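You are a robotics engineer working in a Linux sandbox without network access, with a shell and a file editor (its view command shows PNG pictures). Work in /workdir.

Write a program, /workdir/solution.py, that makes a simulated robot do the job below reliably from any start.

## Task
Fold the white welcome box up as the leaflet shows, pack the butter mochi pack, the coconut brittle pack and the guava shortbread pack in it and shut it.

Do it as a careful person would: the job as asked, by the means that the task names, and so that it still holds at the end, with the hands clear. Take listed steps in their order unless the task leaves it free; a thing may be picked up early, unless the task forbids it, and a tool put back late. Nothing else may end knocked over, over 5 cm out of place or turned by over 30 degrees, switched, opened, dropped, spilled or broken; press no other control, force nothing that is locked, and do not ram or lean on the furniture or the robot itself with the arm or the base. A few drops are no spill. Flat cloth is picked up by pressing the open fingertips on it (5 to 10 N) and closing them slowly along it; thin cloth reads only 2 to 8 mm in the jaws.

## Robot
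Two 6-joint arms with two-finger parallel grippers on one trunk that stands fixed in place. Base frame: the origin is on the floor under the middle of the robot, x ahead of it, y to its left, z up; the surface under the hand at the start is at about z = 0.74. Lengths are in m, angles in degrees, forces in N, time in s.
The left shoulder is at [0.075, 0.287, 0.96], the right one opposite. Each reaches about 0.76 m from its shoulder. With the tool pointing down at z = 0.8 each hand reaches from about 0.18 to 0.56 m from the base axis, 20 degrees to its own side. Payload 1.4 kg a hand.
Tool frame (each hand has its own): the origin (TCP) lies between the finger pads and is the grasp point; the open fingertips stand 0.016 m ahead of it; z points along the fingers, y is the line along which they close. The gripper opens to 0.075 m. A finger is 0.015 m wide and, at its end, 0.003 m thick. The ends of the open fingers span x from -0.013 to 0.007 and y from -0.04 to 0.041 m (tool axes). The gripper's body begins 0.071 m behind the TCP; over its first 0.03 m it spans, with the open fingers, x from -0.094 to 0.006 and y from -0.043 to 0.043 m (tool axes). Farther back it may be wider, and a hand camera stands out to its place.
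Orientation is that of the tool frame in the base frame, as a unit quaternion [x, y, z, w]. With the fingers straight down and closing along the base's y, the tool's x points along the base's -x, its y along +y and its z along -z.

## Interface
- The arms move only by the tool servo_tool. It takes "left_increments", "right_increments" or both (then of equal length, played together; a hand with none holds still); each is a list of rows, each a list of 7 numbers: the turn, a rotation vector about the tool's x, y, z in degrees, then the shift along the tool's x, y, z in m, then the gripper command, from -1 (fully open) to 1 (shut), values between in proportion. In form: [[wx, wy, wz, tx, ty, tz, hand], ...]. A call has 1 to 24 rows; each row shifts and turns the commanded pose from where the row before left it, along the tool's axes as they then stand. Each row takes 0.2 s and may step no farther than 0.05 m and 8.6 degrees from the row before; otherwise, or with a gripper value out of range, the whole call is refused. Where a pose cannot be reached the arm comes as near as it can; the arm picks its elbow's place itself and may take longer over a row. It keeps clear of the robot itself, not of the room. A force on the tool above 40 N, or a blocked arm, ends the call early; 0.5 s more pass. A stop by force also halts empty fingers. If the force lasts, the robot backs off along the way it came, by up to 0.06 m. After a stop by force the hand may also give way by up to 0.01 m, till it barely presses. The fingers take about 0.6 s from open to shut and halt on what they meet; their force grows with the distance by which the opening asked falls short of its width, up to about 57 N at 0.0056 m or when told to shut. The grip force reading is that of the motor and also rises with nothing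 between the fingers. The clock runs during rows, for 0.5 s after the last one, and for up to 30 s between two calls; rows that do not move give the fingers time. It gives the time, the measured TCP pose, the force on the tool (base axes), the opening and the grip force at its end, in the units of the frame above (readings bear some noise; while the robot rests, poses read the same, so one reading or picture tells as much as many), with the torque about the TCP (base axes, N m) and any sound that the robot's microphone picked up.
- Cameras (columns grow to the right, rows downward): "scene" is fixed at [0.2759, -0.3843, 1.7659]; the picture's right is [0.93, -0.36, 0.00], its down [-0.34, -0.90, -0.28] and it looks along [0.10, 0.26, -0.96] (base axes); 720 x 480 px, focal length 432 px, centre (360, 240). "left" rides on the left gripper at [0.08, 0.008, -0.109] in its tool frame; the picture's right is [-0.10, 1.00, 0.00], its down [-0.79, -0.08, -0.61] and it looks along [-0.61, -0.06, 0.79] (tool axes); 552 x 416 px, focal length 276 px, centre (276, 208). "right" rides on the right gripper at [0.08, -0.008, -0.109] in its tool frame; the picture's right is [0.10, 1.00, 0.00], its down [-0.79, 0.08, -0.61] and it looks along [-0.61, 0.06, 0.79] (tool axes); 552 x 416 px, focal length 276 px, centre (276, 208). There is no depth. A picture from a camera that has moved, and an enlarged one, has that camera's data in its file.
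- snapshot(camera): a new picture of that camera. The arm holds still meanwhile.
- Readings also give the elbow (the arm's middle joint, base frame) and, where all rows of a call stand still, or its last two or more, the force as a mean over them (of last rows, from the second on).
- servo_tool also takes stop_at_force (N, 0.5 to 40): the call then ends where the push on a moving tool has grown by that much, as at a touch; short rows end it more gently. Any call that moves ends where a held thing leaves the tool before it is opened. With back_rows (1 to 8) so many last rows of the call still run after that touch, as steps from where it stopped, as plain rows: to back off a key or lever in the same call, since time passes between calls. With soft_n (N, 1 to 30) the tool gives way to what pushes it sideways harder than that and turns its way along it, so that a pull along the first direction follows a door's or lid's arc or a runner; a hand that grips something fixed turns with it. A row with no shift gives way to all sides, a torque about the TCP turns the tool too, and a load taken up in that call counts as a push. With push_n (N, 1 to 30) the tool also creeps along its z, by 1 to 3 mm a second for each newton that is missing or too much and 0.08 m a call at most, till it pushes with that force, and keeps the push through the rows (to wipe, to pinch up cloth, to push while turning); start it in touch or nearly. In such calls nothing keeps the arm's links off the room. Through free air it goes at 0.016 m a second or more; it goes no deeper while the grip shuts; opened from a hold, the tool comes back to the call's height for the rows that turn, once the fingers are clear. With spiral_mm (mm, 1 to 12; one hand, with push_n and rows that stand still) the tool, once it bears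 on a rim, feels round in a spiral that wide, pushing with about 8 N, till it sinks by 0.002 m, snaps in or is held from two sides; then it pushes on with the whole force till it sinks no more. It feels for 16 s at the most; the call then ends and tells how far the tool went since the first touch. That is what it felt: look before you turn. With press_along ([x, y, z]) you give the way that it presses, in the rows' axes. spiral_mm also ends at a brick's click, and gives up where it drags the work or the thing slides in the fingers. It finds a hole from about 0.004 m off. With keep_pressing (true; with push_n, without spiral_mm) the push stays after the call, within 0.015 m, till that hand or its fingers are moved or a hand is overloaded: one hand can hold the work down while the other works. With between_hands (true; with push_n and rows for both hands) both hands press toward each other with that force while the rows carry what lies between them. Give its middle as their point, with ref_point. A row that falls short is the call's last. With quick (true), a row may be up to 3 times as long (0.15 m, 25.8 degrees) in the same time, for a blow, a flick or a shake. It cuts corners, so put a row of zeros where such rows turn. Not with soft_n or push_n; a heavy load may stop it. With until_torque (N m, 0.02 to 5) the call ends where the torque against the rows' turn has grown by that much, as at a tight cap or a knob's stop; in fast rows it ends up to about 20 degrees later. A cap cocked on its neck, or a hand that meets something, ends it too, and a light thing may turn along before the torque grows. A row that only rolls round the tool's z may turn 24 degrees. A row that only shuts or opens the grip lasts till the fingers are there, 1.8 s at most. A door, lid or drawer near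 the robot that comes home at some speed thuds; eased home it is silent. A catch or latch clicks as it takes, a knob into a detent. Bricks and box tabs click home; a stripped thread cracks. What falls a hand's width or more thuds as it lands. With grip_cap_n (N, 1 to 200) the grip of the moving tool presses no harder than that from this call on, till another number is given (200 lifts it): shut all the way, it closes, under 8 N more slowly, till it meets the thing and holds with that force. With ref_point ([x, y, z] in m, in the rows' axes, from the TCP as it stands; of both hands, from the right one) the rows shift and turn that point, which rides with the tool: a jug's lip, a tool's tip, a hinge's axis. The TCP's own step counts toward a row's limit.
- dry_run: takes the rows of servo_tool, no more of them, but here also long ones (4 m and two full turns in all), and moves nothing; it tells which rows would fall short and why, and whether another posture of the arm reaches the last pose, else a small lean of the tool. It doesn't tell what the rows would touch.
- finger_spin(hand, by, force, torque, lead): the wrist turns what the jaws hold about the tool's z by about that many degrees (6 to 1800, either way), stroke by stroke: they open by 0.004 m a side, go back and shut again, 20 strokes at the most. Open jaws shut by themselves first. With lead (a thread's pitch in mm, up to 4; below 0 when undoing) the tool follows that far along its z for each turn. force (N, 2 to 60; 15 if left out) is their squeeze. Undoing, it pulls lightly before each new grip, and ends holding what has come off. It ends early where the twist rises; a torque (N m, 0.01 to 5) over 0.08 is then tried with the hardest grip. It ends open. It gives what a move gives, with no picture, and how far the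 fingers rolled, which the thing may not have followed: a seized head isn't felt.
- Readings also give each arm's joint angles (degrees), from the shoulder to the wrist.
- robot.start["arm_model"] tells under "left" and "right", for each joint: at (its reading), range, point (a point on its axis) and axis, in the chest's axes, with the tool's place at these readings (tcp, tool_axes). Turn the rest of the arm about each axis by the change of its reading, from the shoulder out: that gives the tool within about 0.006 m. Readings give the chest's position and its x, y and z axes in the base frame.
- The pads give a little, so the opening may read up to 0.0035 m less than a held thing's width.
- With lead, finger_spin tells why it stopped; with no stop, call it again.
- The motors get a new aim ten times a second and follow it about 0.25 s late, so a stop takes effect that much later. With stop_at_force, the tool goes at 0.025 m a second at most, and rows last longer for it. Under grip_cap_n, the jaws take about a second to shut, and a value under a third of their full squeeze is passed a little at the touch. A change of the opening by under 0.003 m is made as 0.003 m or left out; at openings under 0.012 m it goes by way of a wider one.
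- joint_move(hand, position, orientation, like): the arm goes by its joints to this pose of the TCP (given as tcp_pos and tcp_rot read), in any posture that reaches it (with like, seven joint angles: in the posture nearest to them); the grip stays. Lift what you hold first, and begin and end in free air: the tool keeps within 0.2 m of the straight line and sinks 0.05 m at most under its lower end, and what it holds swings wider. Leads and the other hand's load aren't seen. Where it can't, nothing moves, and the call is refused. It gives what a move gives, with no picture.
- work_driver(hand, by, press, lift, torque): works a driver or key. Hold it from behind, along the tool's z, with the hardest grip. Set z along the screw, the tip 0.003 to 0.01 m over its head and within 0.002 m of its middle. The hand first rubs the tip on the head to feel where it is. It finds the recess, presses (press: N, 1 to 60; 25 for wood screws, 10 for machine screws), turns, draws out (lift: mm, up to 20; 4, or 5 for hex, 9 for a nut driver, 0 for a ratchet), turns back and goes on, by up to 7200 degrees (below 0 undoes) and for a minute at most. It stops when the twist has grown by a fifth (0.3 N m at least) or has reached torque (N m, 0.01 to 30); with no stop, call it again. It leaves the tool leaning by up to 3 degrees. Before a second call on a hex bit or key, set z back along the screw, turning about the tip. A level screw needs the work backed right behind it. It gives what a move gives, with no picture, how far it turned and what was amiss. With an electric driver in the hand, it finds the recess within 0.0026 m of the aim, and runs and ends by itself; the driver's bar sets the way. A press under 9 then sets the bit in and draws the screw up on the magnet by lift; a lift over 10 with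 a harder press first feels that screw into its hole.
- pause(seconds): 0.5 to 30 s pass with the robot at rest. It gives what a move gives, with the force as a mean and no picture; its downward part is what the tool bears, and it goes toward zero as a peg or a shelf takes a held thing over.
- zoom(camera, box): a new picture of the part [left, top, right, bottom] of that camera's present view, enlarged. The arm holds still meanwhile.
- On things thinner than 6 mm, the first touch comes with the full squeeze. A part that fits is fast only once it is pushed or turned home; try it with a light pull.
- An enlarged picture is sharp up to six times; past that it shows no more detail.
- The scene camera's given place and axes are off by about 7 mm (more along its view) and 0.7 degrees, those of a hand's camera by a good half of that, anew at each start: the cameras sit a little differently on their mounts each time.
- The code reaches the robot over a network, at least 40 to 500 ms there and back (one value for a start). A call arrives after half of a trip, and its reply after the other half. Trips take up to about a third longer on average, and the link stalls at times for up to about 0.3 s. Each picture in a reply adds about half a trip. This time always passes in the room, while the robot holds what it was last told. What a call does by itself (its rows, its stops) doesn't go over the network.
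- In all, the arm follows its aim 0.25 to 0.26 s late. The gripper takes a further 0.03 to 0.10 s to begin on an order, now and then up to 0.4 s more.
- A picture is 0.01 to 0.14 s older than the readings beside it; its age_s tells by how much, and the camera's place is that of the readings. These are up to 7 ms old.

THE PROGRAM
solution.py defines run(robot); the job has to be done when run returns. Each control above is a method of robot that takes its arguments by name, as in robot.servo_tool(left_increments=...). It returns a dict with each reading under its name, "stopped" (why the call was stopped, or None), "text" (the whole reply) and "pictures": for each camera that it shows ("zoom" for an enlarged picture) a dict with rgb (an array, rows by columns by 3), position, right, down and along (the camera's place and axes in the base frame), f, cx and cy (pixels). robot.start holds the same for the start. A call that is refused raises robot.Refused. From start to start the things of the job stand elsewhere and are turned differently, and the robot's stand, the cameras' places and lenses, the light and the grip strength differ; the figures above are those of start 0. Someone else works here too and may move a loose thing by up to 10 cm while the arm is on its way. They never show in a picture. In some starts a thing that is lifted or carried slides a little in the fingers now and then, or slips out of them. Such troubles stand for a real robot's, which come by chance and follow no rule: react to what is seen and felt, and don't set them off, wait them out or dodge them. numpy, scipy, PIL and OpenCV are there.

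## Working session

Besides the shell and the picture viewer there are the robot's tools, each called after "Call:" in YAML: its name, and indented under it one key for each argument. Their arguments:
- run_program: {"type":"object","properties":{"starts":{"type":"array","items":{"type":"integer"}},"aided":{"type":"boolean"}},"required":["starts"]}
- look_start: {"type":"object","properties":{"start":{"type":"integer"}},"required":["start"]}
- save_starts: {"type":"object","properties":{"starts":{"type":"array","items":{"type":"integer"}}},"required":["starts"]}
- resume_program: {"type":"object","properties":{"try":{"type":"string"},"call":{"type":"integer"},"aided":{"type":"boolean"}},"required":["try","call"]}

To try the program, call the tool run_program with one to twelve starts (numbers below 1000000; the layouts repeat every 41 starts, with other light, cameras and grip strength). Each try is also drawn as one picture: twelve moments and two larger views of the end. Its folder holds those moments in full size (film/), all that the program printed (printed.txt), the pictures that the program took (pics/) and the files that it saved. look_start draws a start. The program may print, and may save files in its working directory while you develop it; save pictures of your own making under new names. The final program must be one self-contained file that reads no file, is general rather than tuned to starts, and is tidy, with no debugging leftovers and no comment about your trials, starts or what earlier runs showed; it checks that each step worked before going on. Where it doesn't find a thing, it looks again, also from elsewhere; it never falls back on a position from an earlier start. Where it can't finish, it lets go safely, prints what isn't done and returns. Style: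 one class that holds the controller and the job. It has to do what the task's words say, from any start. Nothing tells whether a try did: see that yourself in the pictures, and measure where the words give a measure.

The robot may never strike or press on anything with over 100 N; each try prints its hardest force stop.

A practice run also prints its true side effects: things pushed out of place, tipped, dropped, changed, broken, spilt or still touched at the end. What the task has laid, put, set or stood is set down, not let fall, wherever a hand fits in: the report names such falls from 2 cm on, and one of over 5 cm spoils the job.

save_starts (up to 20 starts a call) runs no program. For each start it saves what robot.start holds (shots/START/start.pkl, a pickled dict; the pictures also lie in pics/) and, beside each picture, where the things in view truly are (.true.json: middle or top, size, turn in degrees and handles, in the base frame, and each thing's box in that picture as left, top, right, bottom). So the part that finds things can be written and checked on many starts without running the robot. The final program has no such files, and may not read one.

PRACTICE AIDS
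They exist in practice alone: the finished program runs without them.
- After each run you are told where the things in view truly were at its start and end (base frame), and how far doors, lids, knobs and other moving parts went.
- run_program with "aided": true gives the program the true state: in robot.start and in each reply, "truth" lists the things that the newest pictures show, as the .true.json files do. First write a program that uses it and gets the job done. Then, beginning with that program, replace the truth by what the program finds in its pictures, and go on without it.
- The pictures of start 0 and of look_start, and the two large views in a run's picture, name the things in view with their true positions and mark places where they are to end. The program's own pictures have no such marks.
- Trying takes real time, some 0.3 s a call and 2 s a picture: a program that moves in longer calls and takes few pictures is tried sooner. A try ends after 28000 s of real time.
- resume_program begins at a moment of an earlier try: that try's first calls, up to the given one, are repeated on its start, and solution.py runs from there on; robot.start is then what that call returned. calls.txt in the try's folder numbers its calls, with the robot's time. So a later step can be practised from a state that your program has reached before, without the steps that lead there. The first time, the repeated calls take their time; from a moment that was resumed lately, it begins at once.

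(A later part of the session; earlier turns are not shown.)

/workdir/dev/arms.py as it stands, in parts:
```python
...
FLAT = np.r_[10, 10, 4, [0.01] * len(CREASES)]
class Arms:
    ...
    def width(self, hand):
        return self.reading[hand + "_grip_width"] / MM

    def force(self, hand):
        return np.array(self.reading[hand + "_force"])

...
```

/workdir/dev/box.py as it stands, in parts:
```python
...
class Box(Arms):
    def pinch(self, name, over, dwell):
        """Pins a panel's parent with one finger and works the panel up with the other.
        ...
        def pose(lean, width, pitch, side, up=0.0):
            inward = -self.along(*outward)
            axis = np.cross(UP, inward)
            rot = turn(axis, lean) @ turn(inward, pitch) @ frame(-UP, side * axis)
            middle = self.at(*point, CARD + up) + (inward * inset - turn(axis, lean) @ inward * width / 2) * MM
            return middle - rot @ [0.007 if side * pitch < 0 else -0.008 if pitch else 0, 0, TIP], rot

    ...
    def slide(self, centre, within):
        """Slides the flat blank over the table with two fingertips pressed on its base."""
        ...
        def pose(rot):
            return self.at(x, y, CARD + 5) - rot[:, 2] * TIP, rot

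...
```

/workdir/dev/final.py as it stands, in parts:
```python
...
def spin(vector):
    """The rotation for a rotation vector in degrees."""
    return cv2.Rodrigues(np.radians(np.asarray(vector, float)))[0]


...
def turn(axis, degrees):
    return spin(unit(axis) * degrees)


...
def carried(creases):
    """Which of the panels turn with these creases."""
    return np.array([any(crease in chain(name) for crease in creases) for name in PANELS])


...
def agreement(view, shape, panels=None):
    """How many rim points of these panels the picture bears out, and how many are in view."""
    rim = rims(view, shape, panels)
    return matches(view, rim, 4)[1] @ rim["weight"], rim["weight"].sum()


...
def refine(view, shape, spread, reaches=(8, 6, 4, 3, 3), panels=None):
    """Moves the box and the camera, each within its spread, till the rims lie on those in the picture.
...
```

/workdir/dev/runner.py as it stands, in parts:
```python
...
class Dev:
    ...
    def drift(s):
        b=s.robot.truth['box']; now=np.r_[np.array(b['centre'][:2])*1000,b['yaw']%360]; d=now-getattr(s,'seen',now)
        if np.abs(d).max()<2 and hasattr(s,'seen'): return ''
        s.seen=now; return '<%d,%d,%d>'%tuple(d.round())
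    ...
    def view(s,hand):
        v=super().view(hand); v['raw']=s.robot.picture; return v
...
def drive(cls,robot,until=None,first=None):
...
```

View /workdir/pics/t.png

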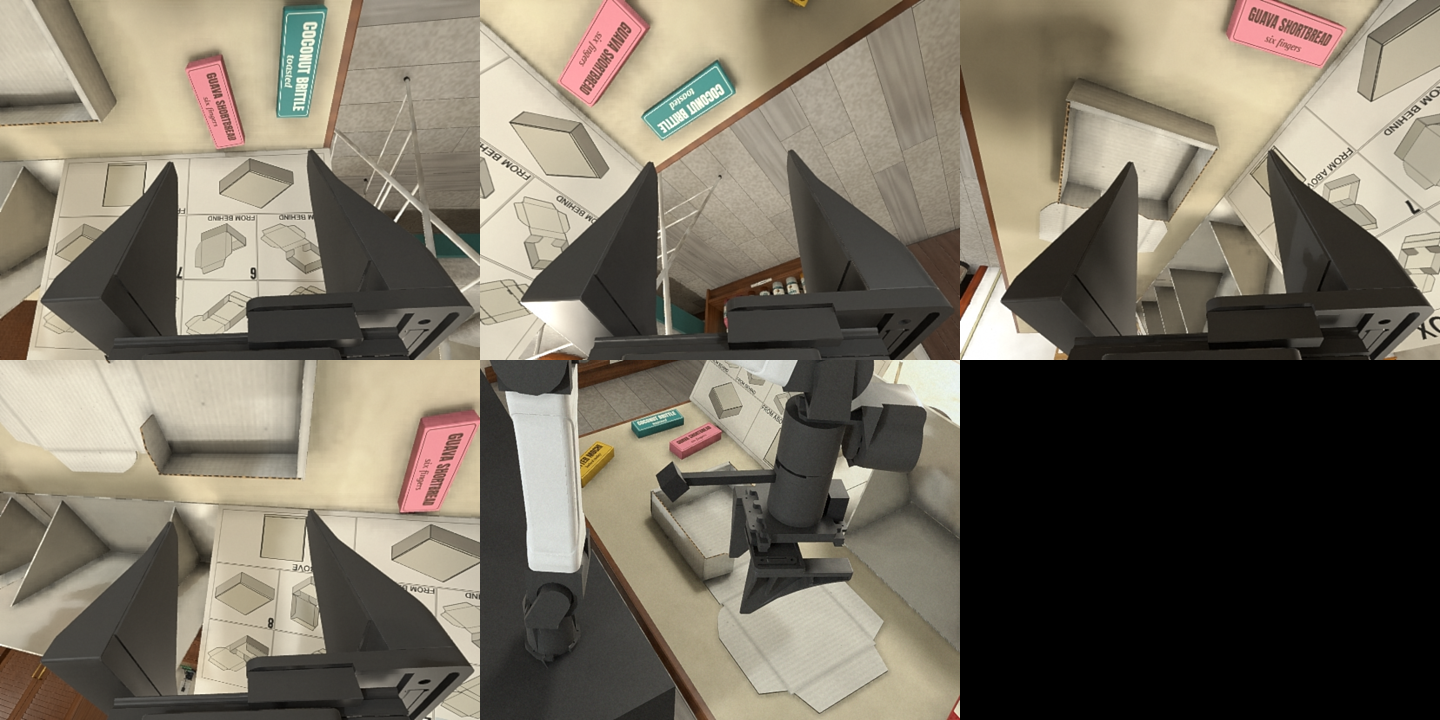

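```bash
cd /workdir/runs; for s in 1 4 7 8 12 13 14 15 16 17 19; do echo "--- $s"; sed -n '/== reach_under/,/== roll_front/p' 093_start$s/log.txt | sed 1d | tr '\n' ' ' | sed -E 's/([0-9]+,[0-9]+,[0-9]+),[0-9]+,[0-9]+,[0-9]+,[0-9]+/\1/g' | sed -E 's/^.*Ll[^;]*;(([^;]*;){8})(([^;]*;){4} 0:)/\3/' | cut -c1-620; echo; done
```

```text
--- 1
 91,97,12 d10 F6; 91,98,30 d13 F6; 90,98,49 d11 F7; 90,98,54 d11 F4; 0:90,70,109/w10/F7 100:90,70,109/w16/F1 101:90,71,109/w9/F0<0,2,0> 0:90,71,109/w9/F1 1:90,71,109/w9/F4 1:90,74,106/w10/F7 2:90,76,104/w10/F8 3:90,78,102/w10/F9 3:90,79,102/w10/F13  >>595 heard: click, click 4:90,80,100/w10/F15  Lr74(-10,-1,-0) iw=99-8;14:90,84,95/w0/F15 22:90,94,86/w0/F19  == roll_front [620] t957 [0.418, -0.126] 177.0  fw=89 iw=86 lbe=84 lfe=90 ls=90 rbe=83 rfe=90 rs=90 wt=94 

--- 4
 88,97,13 d13 F5; 88,98,30 d15 F6; 88,97,49 d13 F5; 89,97,57 d13 F5; 0:90,71,109/w9/F5 100:90,70,109/w16/F2 101:90,70,110/w9/F0 0:90,70,110/w9/F3 1:90,72,108/w10/F6 2:90,73,108/w10/F6 2:90,80,101/w10/F10  >>627 heard: click, click 3:90,80,100/w10/F11  Lr71(6,8,1) iw=99-8;14:90,94,86/w0/F17 22:90,94,86/w0/F25  == roll_front [651] t910 [0.388, -0.245] 178.0  fw=89 iw=86 lbe=79 lfe=90 ls=90 rbe=84 rfe=90 rs=90 wt=94 

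--- 7
 90,96,11 d11 F4; 90,98,28 d15 F4; 90,98,48 d12 F6; 90,98,55 d11 F2; 0:90,70,108/w10/F5 100:90,70,109/w16/F-0<-1,2,0> 101:90,70,110/w10/F0 0:90,70,110/w10/F-0 1:90,71,109/w10/F4 1:90,73,107/w10/F5 2:90,74,107/w10/F5 3:90,78,102/w10/F8 3:90,79,102/w10/F11 4:90,79,101/w10/F12  >>661 heard: click, click 5:90,80,100/w10/F15  Lr72(-9,-9,-2) iw=99-8;14:90,90,89/w0/F18 22:90,94,87/w0/F25  == roll_front [687] t1150 [0.42, -0.18] -178.0  fw=89 iw=86 lbe=84 lfe=90 ls=90 rbe=83 rfe=90 rs=90 wt=93 

--- 8
 87,98,14 d13 F7; 88,98,32 d15 F5; 88,97,48 d14 F5; 89,97,57 d13 F3; 0:90,70,110/w9/F5 100:90,70,108/w16/F0 101:90,71,109/w9/F0<-1,2,1> 0:90,71,109/w9/F0 1:90,71,109/w9/F-0 1:90,71,109/w9/F2 2:90,71,109/w9/F5 2:90,71,109/w9/F6 3:90,71,109/w9/F8 3:90,71,109/w9/F11 4:90,72,109/w9/F13 4:90,72,108/w9/F16 5:90,72,108/w9/F18 100:90,74,104/w16/F-0 101:90,76,104/w9/F1 0:90,76,104/w9/F4 0:90,76,104/w9/F7 1:90,76,104/w9/F9 2:90,76,104/w9/F12 2:90,77,104/w9/F14 3:90,77,104/w9/F17 3:90,77,104/w9/F18 4:90,77,104/w9/F21 5:90,77,104/w9/F24 6:90,77,103/w9/F27 100:90,78,101/w16/F1 101:90,79,102/w9/F0 1:90,79,102/w9/F4 1:90,79,102

--- 12
 88,97,21 d11 F5; 88,97,37 d14 F5; 88,97,55 d11 F2; 89,97,57 d12 F2; 0:90,70,109/w10/F7 100:90,70,109/w16/F4 101:90,71,109/w10/F1<-1,3,0> 0:90,71,109/w10/F1 1:90,71,109/w10/F3 2:90,71,109/w10/F3 2:90,72,108/w9/F5 3:90,74,106/w9/F8 5:90,80,101/w9/F12 5:90,80,101/w9/F12  >>630 heard: click, click 6:90,80,100/w9/F16  Lr72(9,15,3);14:90,90,89/w0/F18 22:90,94,86/w0/F25  == roll_front [654] t918 [0.376, -0.257] 177.0  fw=89 iw=86 lbe=79 lfe=90 ls=90 rbe=82 rfe=90 rs=90 wt=93 

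--- 13
 90,97,12 d11 F6; 90,98,27 d15 F6; 90,98,48 d12 F5; 90,98,55 d12 F4; 0:90,71,110/w9/F7 100:90,70,109/w16/F1 101:90,71,109/w10/F-1 0:90,71,109/w10/F0 0:90,71,109/w10/F2 1:90,72,108/w10/F4 2:90,74,106/w10/F7 3:90,74,106/w10/F6 3:90,77,103/w10/F9  >>640 heard: click, click 5:90,80,100/w10/F11  Lr71(-4,3,1) iw=99-8;14:90,89,90/w0/F16 22:90,94,86/w0/F23  == roll_front [665] t991 [0.393, -0.245] 178.0  fw=89 iw=86 lbe=82 lfe=90 ls=90 rbe=82 rfe=90 rs=90 wt=93 

--- 14
 90,97,11 d14 F6; 90,98,25 d17 F7; 90,98,48 d14 F5; 90,97,57 d12 F3; 0:90,70,110/w9/F6 100:90,70,109/w16/F2 101:90,70,110/w9/F-0 0:90,70,110/w9/F2 1:90,70,110/w9/F6 1:90,70,110/w9/F7 2:90,70,110/w9/F9 3:90,70,110/w9/F11 3:90,71,109/w9/F14 4:90,71,109/w9/F16 5:90,72,109/w9/F18 5:90,72,108/w9/F22 5:90,72,108/w9/F22 100:90,74,104/w16/F-1 101:90,76,104/w9/F0 0:90,76,104/w9/F0 1:90,76,104/w9/F1 1:90,76,104/w9/F6 2:90,76,104/w9/F5 2:90,76,104/w9/F9 3:90,76,104/w9/F10 3:90,76,104/w9/F15 4:90,77,104/w9/F16 4:90,77,104/w9/F19 5:90,77,104/w9/F21 100:90,78,101/w16/F2 101:90,78,102/w9/F-1 0:90,78,102/w9/F0<-1,2,0> 1:90,78,10

--- 15
 87,97,13 d8 F8; 88,97,31 d11 F6; 88,97,51 d9 F4; 89,97,57 d10 F5; 0:90,71,109/w9/F7 100:90,70,109/w16/F2 101:90,71,109/w9/F-0 0:90,71,109/w9/F-1 1:90,71,109/w9/F1 1:90,71,109/w9/F4 2:90,71,109/w9/F7 2:90,71,109/w9/F9 3:90,71,109/w9/F11 3:90,71,109/w9/F13 4:90,71,109/w9/F15 4:90,71,109/w9/F17 4:90,72,108/w9/F18 100:90,74,105/w16/F2 101:90,76,105/w9/F0<-1,2,0> 0:90,76,105/w9/F0 0:90,76,105/w9/F0 1:90,76,105/w9/F5 1:90,76,105/w9/F7 2:90,76,105/w9/F9 2:90,76,105/w9/F13 3:90,76,105/w9/F13 3:90,76,105/w9/F16 4:90,76,105/w9/F20 4:90,76,104/w9/F21 100:90,76,103/w16/F0 101:90,77,104/w9/F0 0:90,77,103/w9/F1 0:90,77,104/w9

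--- 16
 89,94,10 d14 F4; 88,97,24 d17 F6; 88,97,47 d14 F5; 88,97,54 d14 F5; 0:89,82,85/w18/F7 100:89,80,87/w17/F5 101:90,71,110/w10/F-6 0:90,71,109/w10/F-3 0:90,71,109/w10/F0 1:90,71,109/w10/F1 1:90,71,109/w10/F3 2:90,75,105/w10/F6 3:90,75,105/w10/F7 3:90,77,103/w10/F10 5:90,80,100/w10/F12  >>573 heard: click, click 6:90,80,100/w10/F13 <-1,2,1> Lr74(-4,-8,-2) iw=99-10;14:90,94,86/w0/F19 22:90,94,86/w0/F26  == roll_front [597] t1077 [0.4, -0.216] -179.0  fw=89 iw=86 lbe=83 lfe=90 ls=90 rbe=85 rfe=90 rs=90 wt=94 

--- 17
 91,98,13 d10 F6; 91,98,30 d13 F6; 90,98,52 d11 F2; 90,98,56 d11 F3; 0:90,70,109/w10/F5 100:90,70,109/w16/F2 101:90,71,110/w9/F0<0,2,1> 0:90,71,109/w9/F1 1:90,71,109/w9/F1 1:90,71,109/w9/F2 2:90,71,109/w9/F4 2:90,71,109/w9/F8 3:90,72,109/w9/F12 3:90,72,109/w9/F13 4:90,72,108/w9/F16 5:90,72,108/w9/F20 5:90,72,108/w9/F22 100:90,70,109/w16/F0 101:90,70,110/w9/F0 0:90,70,110/w9/F2 0:90,70,110/w9/F5 1:90,70,110/w9/F9 2:90,70,110/w9/F12 2:90,70,110/w9/F13 2:90,70,110/w9/F16 3:90,70,110/w9/F18 4:90,71,109/w9/F19 4:90,71,109/w9/F23 5:90,71,109/w9/F26 100:90,70,108/w16/F0 101:90,70,110/w9/F0 0:90,70,110/w9/F2 0:90,70,110/

--- 19
 88,97,13 d8 F7; 88,98,36 d9 F6; 88,97,52 d9 F6; 89,97,59 d9 F4; 0:90,71,109/w9/F6 100:90,70,109/w16/F2 101:90,70,110/w9/F0 0:90,70,110/w9/F-0 1:90,70,110/w9/F1 1:90,70,110/w9/F5 2:90,70,110/w9/F8 2:90,70,110/w9/F12 3:90,70,110/w9/F15 3:90,70,110/w9/F16 4:90,71,109/w9/F20 4:90,71,109/w9/F23 5:90,72,108/w9/F25 100:90,70,108/w16/F2 101:90,71,109/w9/F0<-1,2,0> 0:90,71,109/w9/F-0 1:90,71,109/w9/F2 1:90,71,109/w9/F6 2:90,71,109/w9/F9 2:90,71,109/w9/F12 3:90,71,109/w9/F15 3:90,71,109/w9/F18 4:90,71,109/w9/F21 4:90,72,108/w9/F24 5:90,72,108/w9/F27 100:90,70,108/w16/F2 101:90,70,110/w9/F0 0:90,71,110/w9/F1 1:90,71,110/w9
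```

```bash
cd /workdir/dev; for f in box_v2.py box_v3.py; do echo "## $f"; awk '/def roll\(|def roll_front/{p=1} p{print} /def spot_packs|---- packing/{if(p) exit}' $f | grep -n -i -A14 "follow(hand, way" | head -44; done; ls ../runs | tail -40 | tr '\n' ' '
```

```text
## box_v2.py
10:        self.follow(hand, way[1:8], "wall top")
11:        self.follow(hand, way[8:], "wall top", limit=0)
12-        for opening in (6, 8):
13-            self.jaws(hand, opening, count=6)
14-        self.trace("wall top", 0, hand)
15-        for _ in range(6):
16-            self.shift(hand, -UP * 3 * MM)
17-            if self.force(hand)[2] > 14:
18-                break
19-        self.trace("wall top", 1, hand)
20-        self.jaws(hand, 30, count=3)
21-        self.lift(hand)
22-        self.shape = self.bent({"front wall": 90, "wall top": 90, "inner wall": 85})
23-
24-    def seat(self):
25-        hand = "right"
## box_v3.py
14:        self.follow(hand, way[1:8], "wall top")
15:        self.follow(hand, way[8:], "wall top", limit=0)
16-        for opening in (6, 8.5):
17-            self.jaws(hand, opening, count=6)
18-        top = self.pose(hand)[0][2]
19-        self.trace("wall top", 0, hand)
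20-        for _ in range(10):
21-            self.shift(hand, -UP * 2.5 * MM)
22-            self.trace("wall top", (top - self.pose(hand)[0][2]) / MM, hand)
23-            if "click" in self.heard or self.force(hand)[2] > 24 or self.pose(hand)[0][2] < top - 7 * MM:
24-                break
25-        self.move(hand, [(self.pose(hand)[0] - UP * 2 * MM, self.command[hand][1])])
26-        self.jaws(hand, 30, count=3)
27-        self.lift(hand)
28-        self.shape = self.bent({"front wall": 90, "wall top": 85, "inner wall": 92, "right side": 90, "left side": 90,
29-                                "right front ear": 90, "left front ear": 90})
085_start2 085_start5 085_start6 085_start9 086_start0 086_start2 086_start5 086_start6 086_start9 087_start0 087_start2 087_start5 087_start6 088_start0 089_start0 090_start0 090_start2 090_start5 090_start6 091_start0 091_start11 091_start18 091_start2 091_start3 091_start5 091_start6 091_start9 092_start6 093_start1 093_start10 093_start12 093_start13 093_start14 093_start15 093_start16 093_start17 093_start19 093_start4 093_start7 093_start8 
```

```bash
cd /workdir/runs; for s in 8 14 15 17 19; do echo "--- $s"; sed -n '/== reach_under/,/== roll_front/p' 093_start$s/log.txt | sed 1d | tr '\n' ' ' | sed -E 's/([0-9]+,[0-9]+,[0-9]+),[0-9]+,[0-9]+,[0-9]+,[0-9]+/\1/g' | sed -E 's/ [0-9]:90,/ /g; s/\/w9//g' | cut -c600-2400; echo; done
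```

```text
--- 8
9,102/F8 79,102/F12 79,101/F14 79,101/F17 79,101/F18 79,101/F21 79,101/F21 80,101/F25 <-1,2,0> Lr76(5,8,1) wt=80+7; >>666 heard: click, click 14:90,82,97/w0/F14 22:90,94,86/w0/F20  == roll_front [672] t1146 [0.383, -0.254] 179.0  fw=89 iw=86 lbe=82 lfe=90 ls=90 rbe=85 rfe=90 rs=90 wt=93 

--- 14
/F1 78,102/F6 78,102/F9 78,102/F11 78,102/F12 78,102/F15 78,102/F17 78,102/F20 78,102/F22  Lr70(-17,-10,-1) iw=100-9; >>648 heard: click, click 14:90,88,91/w0/F14 22:90,94,87/w0/F20  == roll_front [653] t945 [0.405, -0.25] 180.0  fw=89 iw=87 lbe=82 lfe=90 ls=90 rbe=80 rfe=90 rs=90 wt=92 

--- 15
 77,103/F1 77,104/F5 77,103/F8 77,103/F7 77,103/F12 77,103/F15 77,103/F18 77,103/F21 78,103/F21 78,102/F25 <-3,1,0> Lr65(-1,1,0) iw=101-10; >>642 heard: click, click 14:90,94,86/w0/F17 22:90,94,86/w0/F25  == roll_front [648] t994 [0.397, -0.14] 178.0  fw=89 iw=86 lbe=85 lfe=90 ls=90 rbe=82 rfe=90 rs=90 wt=93 

--- 17
/F6 70,110/F9 70,110/F11 70,110/F14 70,110/F17 70,110/F19 71,110/F20 71,109/F22  Lr70(3,3,1) wt=70+14 iw=108-17;14:90,71,106/w0/F19 22:90,71,106/w0/F25  Lr51(2,3,1) fw=90-40 wt=70-16 iw=106-49; Lr61(2,4,1) fw=90-40 wt=70-16 iw=106-50;0:91/w0/F23  Ll72(1,4,1) wt=70-16 iw=106-50;90,70,106 d1 F1; 90,70,106 d2 F1; 90,70,106 d2 F1; 90,70,106 d1 F1; 90,70,106 d1 F1; 90,70,106 d2 F1; 90,70,106 d2 F1; 90,70,106 d2 F-0; 90,70,106 d2 F2; 71,109/F1<0,2,0> 100:90,70,109/w16/F0 101:90,70,110/F-0 70,110/F0 70,110/F5 70,110/F6 70,110/F7 70,110/F11 70,110/F12 70,110/F14 71,109/F18 71,109/F19 71,109/F22 100:90,70,108/w16/F0 101:90,70,110/F0 70,110/F0 70,110/F2 70,110/F6 70,110/F8 70,110/F10 70,110/F13 70,110/F16 71,109/F17 71,109/F21 71,109/F23 100:90,70,108/w16/F2 101:90,70,110/F0<1,2,0> 70,110/F2 70,110/F4 70,110/F6 70,110/F10 70,110/F10 71,110/F14 71,110/F17 71,109/F18 71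,109/F22 71,109/F24  Lr70(1,3,1) wt=70+13 iw=108-18;14:90,70,106/w0/F16 22:90,71,106/w0/F25  Lr51(1,3,1) fw=90-39 wt=70-16 iw=107-49; Lr61(1,5,1) fw=90-40 wt=70-16 iw=107-50;0:91/w0/F23  Ll73(-0,5,1) wt=70-16 iw=106-50;90,70,106 d0 F1; 90,70,106 d1 F1; 90,70,106 d1 F2; 90,70,106 d2 F1; 90,70,106 d1 F2; 90,70,106 d1 F1; 90,70,106 d1 F1; 90,70,106 d1 F1; 90,70,106 d2 F1; 71,109/F2 100:90,70,109/w16/F-1 101:90,70,110/F-0<1,2,0> 70,110/F0 70,110/F4 70,110/F7 70,110/F7 70,110/F12 70,110/F14 71,109/F16 71,109/F20 72,109/F20 72,108/F22 100:90,75,104/w16/F-0 101:90,76,104/F-0 76,104/F-1 76,104/F3 76,104/F6 76,104/F7 76,104/F10 76,104/F14 76,104/F16 76,104/F17 76,104/F20 77,104/F21 100:90,77,102/w16/F1 101:90,78,102/F1<0,2,0> 78,102/F0 78,102/F4 78,102/F4 78,102/F8 78,102/F11 78,102/F15 78,102/F17 78,102/F20 78,102/F22 78,102/F23  Lr69(0,2,0) iw=101-9; >>884 heard: click, click 14:90,81,98/w0/F14 22:90,94,87/w0/F20  == roll_fr

--- 19
F7 71,110/F10 71,110/F13 71,110/F16 71,109/F19 71,109/F22 72,109/F24 72,108/F26  Lr68(3,15,3) wt=75+11 iw=104-12; >>704 heard: click, click 14:90,91,88/w0/F18 22:90,94,87/w0/F26  == roll_front [712] t1070 [0.406, -0.078] 176.0  fw=89 iw=86 lbe=83 lfe=90 ls=90 rbe=83 rfe=90 rs=90 wt=93 
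```

```bash
cd /workdir/dev; sed -n '/^def make_view/,/^def find_pack/p' eyes.py | grep -v '^$' | head -190
```

```text
def make_view(picture, gripper):
    """A picture's brightness and blueness, the parts of it that the dark robot hides, and its camera."""
    rgb = cv2.GaussianBlur(np.array(picture["rgb"], np.float32), (0, 0), 0.8) + 6
    light, blue = np.log(rgb.mean(2)), np.log(2 * rgb[..., 2] / (rgb[..., 0] + rgb[..., 1]))
    dark = (light < np.percentile(light, 85) - 0.9).astype(np.uint8)
    blind = cv2.dilate(cv2.morphologyEx(dark, cv2.MORPH_OPEN, np.ones((7, 7))), np.ones((3, 3)))
    if gripper:
        blind[300:] = 1
    axes = np.array([picture[key] for key in ("right", "down", "along")]).T
    return dict(rgb=rgb, light=light, blue=blue, blind=blind, f=float(picture["f"]),
                middle=np.array([picture["cx"], picture["cy"]]) - 0.5,
                eye=np.array(picture["position"]) / MM, rot=Rotation.from_matrix(axes).as_matrix())
def displaced(view, error):
    """The view with its camera shifted and turned about its pivot."""
    rot = spin(error[3:])
    return {**view, "eye": view["pivot"] + error[:3] + rot @ (view["eye"] - view["pivot"]),
            "rot": rot @ view["rot"], "pivot": view["pivot"] + error[:3]}
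def pixels(view, points):
    local = (points - view["eye"]) @ view["rot"]
    return view["middle"] + view["f"] * local[..., :2] / np.maximum(local[..., 2:], 1)
def sample(image, at, outside=None):
    at = at.astype(np.float32)
    if outside is None:
        return cv2.remap(image, at[..., 0], at[..., 1], cv2.INTER_LINEAR, borderMode=cv2.BORDER_REPLICATE)
    return cv2.remap(image, at[..., 0], at[..., 1], cv2.INTER_NEAREST, borderValue=outside)
def crossings(rots, shifts, eye, points):
    """For each panel and point: how far beyond the point the line of sight meets the panel (nan: nowhere)."""
    beyond = np.full((len(rots), len(points)), np.nan)
    length = np.linalg.norm(points - eye, axis=1)
    for k, (rot, shift, (out, limit)) in enumerate(zip(rots, shifts, HULLS)):
        start, ray = (eye - shift) @ rot, (points - eye) @ rot
        share = (CARD * (start[2] > CARD / 2) - start[2]) / (ray[:, 2] + 1e-9)
        inside = np.all((start[:2] + share[:, None] * ray[:, :2]) @ out.T < limit, 1) & (share > 0)
        beyond[k, inside] = ((share - 1) * length)[inside]
    return beyond
def rims(view, shape, panels=None, anywhere=False):
    """The rim points of these panels that no other panel hides, with their places and normals in the picture."""
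    rots, shifts = layout(shape)
    inner = np.einsum("ki,ki->k", view["eye"] - shifts, rots[:, :, 2]) > CARD / 2
    wanted = (RIM_CREASE < 0) | (shape[3:][RIM_CREASE] > 35) & ~inner[RIM_PANEL]
    index = np.flatnonzero(wanted & (True if panels is None else panels[RIM_PANEL]))
    own = RIM_PANEL[index]
    points = np.einsum("nij,nj->ni", rots[own], np.c_[RIM_PLACE[index], CARD * inner[own]]) + shifts[own]
    out = np.einsum("nij,nj->ni", rots[own][:, :, :2], RIM_OUT[index])
    at = pixels(view, points)
    tangent = pixels(view, points + np.cross(rots[own][:, :, 2], out)) - at
    scale = np.linalg.norm(tangent, axis=1) + 1e-9
    normal = tangent[:, ::-1] * [1, -1] / scale[:, None]
    facing = np.sum(normal * (pixels(view, points + out) - at), 1)
    rim = dict(panel=own, points=points, at=at, normal=normal * np.sign(facing)[:, None], weight=np.minimum(scale, 1))
    keep = ((points - view["eye"]) @ view["rot"][:, 2] > 30) & (np.abs(facing) > 0.05 * scale)
    if not anywhere:
        keep &= np.all((at > 4) & (at < np.array(view["blind"].shape[::-1]) - 5), 1)
        keep[keep] = view["blind"][tuple((at - 4 * rim["normal"])[keep].round().astype(int).T[::-1])] == 0
    rim = {key: value[keep] for key, value in rim.items()}
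    others = np.arange(len(PANELS))[:, None] != rim["panel"]
    beside = rim["points"] + 2 * rim["normal"] @ view["rot"][:, :2].T
    rim["backed"] = np.any(others & (crossings(rots, shifts, view["eye"], beside) > -4), 0)
    keep = ~np.any(others & (crossings(rots, shifts, view["eye"], rim["points"]) < -1), 0)
    return {key: value[keep] for key, value in rim.items()}
def rim_likeness(light, blue, backed):
    """How plainly these steps in brightness and blueness show the white card's rim; 1 is just plain."""
    return np.maximum(blue, 0) / 0.03 + np.where(backed, np.abs(light), np.maximum(light, -0.3 * light)) / 0.1
def squash(likeness):
    return likeness ** 2 / (1 + likeness ** 2)
def matches(view, rim, reach):
    """For each rim point: how many pixels outward the picture shows a rim, and how well that fits (0 to 1)."""
    offsets, normal = np.arange(-reach, reach + 0.1, 0.5), rim["normal"][:, None]
    if not len(normal):
        return np.zeros(0), np.zeros(0)
    grid = rim["at"][:, None] + normal * offsets[:, None]
    steps = [sum(sign * sample(view[channel], grid + side * normal[..., ::-1] * [1, -1] - 1.2 * sign * normal)
                 for side in (-2, 0, 2) for sign in (1, -1)) / 3 for channel in ("light", "blue")]
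    likeness = rim_likeness(*steps, rim["backed"][:, None])
    peak = (likeness >= np.roll(likeness, 1, 1)) & (likeness > np.roll(likeness, -1, 1)) & (abs(offsets) < reach)
    peak &= sample(view["blind"], grid - 4 * normal, 1) == 0
    merit = squash(likeness) * peak * np.exp(-0.5 * (offsets / (0.6 * reach)) ** 2)
    return offsets[merit.argmax(1)], merit.max(1)
def agreement(view, shape, panels=None):
    """How many rim points of these panels the picture bears out, and how many are in view."""
    rim = rims(view, shape, panels)
    return matches(view, rim, 4)[1] @ rim["weight"], rim["weight"].sum()
def breadth(view, shape, name):
    """How broad a panel shows in the picture, in pixels. Seen edge-on, one line passes for all its rims."""
    rot, shift = (part[PANELS.index(name)] for part in layout(shape))
    return min(cv2.minAreaRect(pixels(view, np.insert(outline(name), 2, 0, 1) @ rot.T + shift).astype(np.float32))[1])
def slopes(view, shape, rim):
    """Pixels across each rim point per unit of the shape, and per unit of the camera's error."""
    rots, shifts = layout(shape)
    points = rim["points"]
    local = (points - view["eye"]) @ view["rot"]
    pull = np.c_[rim["normal"], -np.sum(rim["normal"] * local[:, :2], 1) / local[:, 2]]
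    pull = view["f"] * pull / local[:, 2:] @ view["rot"].T
    axes = np.einsum("kij,kj->ki", rots[1:], [(c[2][1], -c[2][0], 0) for c in CREASES.values()])
    pins = np.einsum("kij,kj->ki", rots[1:], [(*c[1], CARD / 2) for c in CREASES.values()]) + shifts[1:]
    folds = np.einsum("nki,ni->nk", np.cross(axes, points[:, None] - pins), pull) * CARRIED[rim["panel"]]
    yaw = np.sum(np.cross(UP, points - shifts[0]) * pull, 1)
    return np.c_[pull[:, :2], np.radians(np.c_[yaw, folds]), -pull, np.radians(np.cross(pull, points - view["pivot"]))]
def refine(view, shape, spread, reaches=(8, 6, 4, 3, 3), panels=None):
    """Moves the box and the camera, each within its spread, till the rims lie on those in the picture.
    Gives the shape, the view with its camera put right, and the information matrix of both."""
    prior, stiffness = np.r_[shape, np.zeros(6)], np.r_[spread, view["spread"]] ** -2.0
    x = prior.copy()
    for reach in reaches:
        seen = displaced(view, x[-6:])
        rim = rims(seen, x[:-6], panels)
        rows, (gaps, merit) = slopes(seen, x[:-6], rim), matches(seen, rim, reach)
        step, width = np.zeros(len(x)), reach / 2
        for _ in range(6):
            trust = 0.3 * merit ** 2 * rim["weight"] / (1 + ((gaps - rows @ step) / width) ** 2) ** 2
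            information = np.diag(stiffness) + rows.T @ (rows * trust[:, None])
            step = np.linalg.solve(information, stiffness * (prior - x) + rows.T @ (trust * gaps))
            width = max(1.2, 0.7 * width)
        x += step
    return x[:-6], displaced(view, x[-6:]), information
def rim_maps(view, slack):
    """For 16 directions: how much each pixel, give or take the slack, looks like a rim that faces that way."""
    light, blue = (np.stack(np.gradient(view[channel])[::-1], -1) * -2.4 for channel in ("light", "blue"))
    maps, blind = [], cv2.dilate(view["blind"], np.ones((7, 7)))
    for angle in np.arange(16) * 22.5:
        normal, tangent = np.float32([cos(angle), sin(angle)]), np.float32([-sin(angle), cos(angle)])
        likeness = (rim_likeness(light @ normal, blue @ normal, False)
                    - 1.5 * rim_likeness(light @ tangent, np.abs(blue @ tangent), True))
        score = squash(np.maximum(cv2.blur(likeness, (3, 3)), 0)) * (blind == 0)
        score = cv2.blur(cv2.dilate(score, np.ones((2 * slack + 1,) * 2)), (slack | 1,) * 2)
        score -= np.where(blind, score, cv2.blur(score, (41, 41)))
        maps.append(np.pad(score[1:-1, 1:-1], 1))
    return np.array(maps)
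def search(view, shape, reach, swing, gap, panels=None, count=3):
    """The best few shapes among those with the box shifted and turned this far, tried on a grid."""
    xs, ys = (np.arange(-r, r + 0.1, gap) for r in np.broadcast_to(reach, 2))
    grid = np.stack(np.meshgrid(xs, ys, [0.0], indexing="ij"), -1).reshape(-1, 3)
    yaws = shape[2] + np.linspace(-swing, swing, 2 * int(np.ceil(swing / (0.4 * gap))) + 1)
    scores = np.zeros((len(yaws), len(grid)))
    maps = rim_maps(view, int(np.ceil(0.5 * gap * view["f"] / np.linalg.norm(view["eye"] - [*shape[:2], TABLE / MM]))))
    for score, yaw in zip(scores, yaws):
        rim = {key: value[::3] for key, value in rims(view, np.r_[shape[:2], yaw, shape[3:]], panels, True).items()}
        way = np.round(np.degrees(np.arctan2(*rim["normal"].T[::-1])) / 22.5).astype(int) % 16
        at = np.clip(pixels(view, rim["points"] + grid[:, None]), 0, np.array(maps.shape[:0:-1]) - 1).round().astype(int)
        score += maps[way, at[..., 1], at[..., 0]] @ rim["weight"]
    shapes = []
    for _ in range(count):
        i, k = np.unravel_index(scores.argmax(), scores.shape)
        shapes.append(np.r_[shape[:2] + grid[k, :2], yaws[i], shape[3:]])
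        scores[max(i - 2, 0):i + 3, np.linalg.norm(grid - grid[k], axis=1) < 2.5 * gap] = -np.inf
    return shapes
def fingertip(light, near):
    """The pixel of the tip of the dark finger that points up the picture near this place."""
    x, y = np.round(near).astype(int)
    patch = cv2.resize(np.exp(light[y - 24:y + 26, x - 24:x + 25]), None, fx=4, fy=4, interpolation=cv2.INTER_CUBIC)
    level = (np.percentile(patch[-16:], 10) + np.median(patch[:80])) / 2
    label = cv2.connectedComponents((patch < level).astype(np.uint8))[1]
    rows, columns = np.nonzero(label == np.bincount(label[-1], label[-1] > 0).argmax())
    return np.array([x - 24 + (columns[rows < rows.min() + 14].mean() - 1.5) / 4, y - 24 + (rows.min() - 2) / 4])
def pack_corners(name, place):
    """The corners (mm) of a pack that lies at this place: x, y and the direction of its length."""
    width, length, height = PACKS[name][0]
    corners = [(x * length / 2, y * width / 2, z) for z in (0, height) for x, y in ((1, 1), (-1, 1), (-1, -1), (1, -1))]
    return corners @ turn(UP, place[2]).T + [*place[:2], TABLE / MM + CARD / 3]
def outside(corners, points):
    """How far the points lie outside the convex hull of these corners, in the plane."""
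    hull = corners[cv2.convexHull(corners.astype(np.float32), returnPoints=False)[:, 0]]
    out = (np.roll(hull, -1, 0) - hull)[:, ::-1] * [1, -1]
    out /= np.linalg.norm(out, axis=1)[:, None] + 1e-9
    return np.max(points @ out.T - np.sum(out * hull, 1), 1)
def find_pack(view, name):
```

```bash
cd /workdir/dev; cat > exp_wing.py <<'E'
import sys; sys.path.insert(0,'/workdir/dev')
from box import *; from runner import *
class W(Dev,Box):
    def tips(s,name):
        hand='right'; v=s.view(hand); _,point,outward,depth=CREASES[name]
        shape,seen,_=refine({**v,'spread':[0.3,0.3,3,1,1,0.2]},s.shape,np.r_[10,10,4,[.01]*14],(14,10,8,6,4),panels=~carried([name]))
        shape,seen,_=refine({**seen,'spread':[8,8,8,3,3,3]},shape,FLAT*1e-4,panels=~carried([name]))
        g,t=agreement(seen,shape,~carried([name]))
        eye,axes=s.mounts[hand]; fl=s.flaws[hand]; rot=seen['rot']@(spin(fl[15:])@axes).T; p=seen['eye']-rot@(eye+fl[12:15]); out=[]
        for (pp,rr),sh in (((p,rot),shape),((s.pose(hand)[0]/MM,s.pose(hand)[1]),s.shape)):
            R=turn(UP,sh[2]); ts=[(pp+rr@[0,k*s.width(hand)/2,16]-[*sh[:2],740])@R-[*point,0] for k in (-1,1)]
            ts=sorted((t[:2]@outward,t[2]) for t in ts); out.append('%.0f,%.1f|%.0f,%.1f'%(*ts[0],*ts[1]))
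        print('{%s  bel %s q%.0f}'%(*out,100*g/max(t,1)),np.round(s.force(hand)),np.round(s.reading['right_wrist_torque'],2).tolist())
    def trace(s,name,miss,hand='right'):
        super().trace(name,miss,hand)
        if name and 'wing' in name: s.tips(name)
    def touch(s,hand,**k):
        if s.probe: s.tips('right lid wing')
        z=super().touch(hand,**k)
        if s.probe: print('touch',s.drift(),end=''); s.tips('right lid wing')
        return z
    probe=False
    def place(s):
        s.row=-0.10; s.slide(np.array([0.44,s.row]),12)
    def wing(s):
        s.probe=True
        for _ in range(2): s.pinch('right lid wing',164,3)
    def steps(s): return [s.find_blank,s.calibrate,s.place,s.wing]
E
cat > ../solution.py <<'E'
import sys; sys.path.insert(0,'/workdir/dev')
from exp_wing import *
def run(robot):
    j=drive(W,robot)
E
```

```text
(no output)
```

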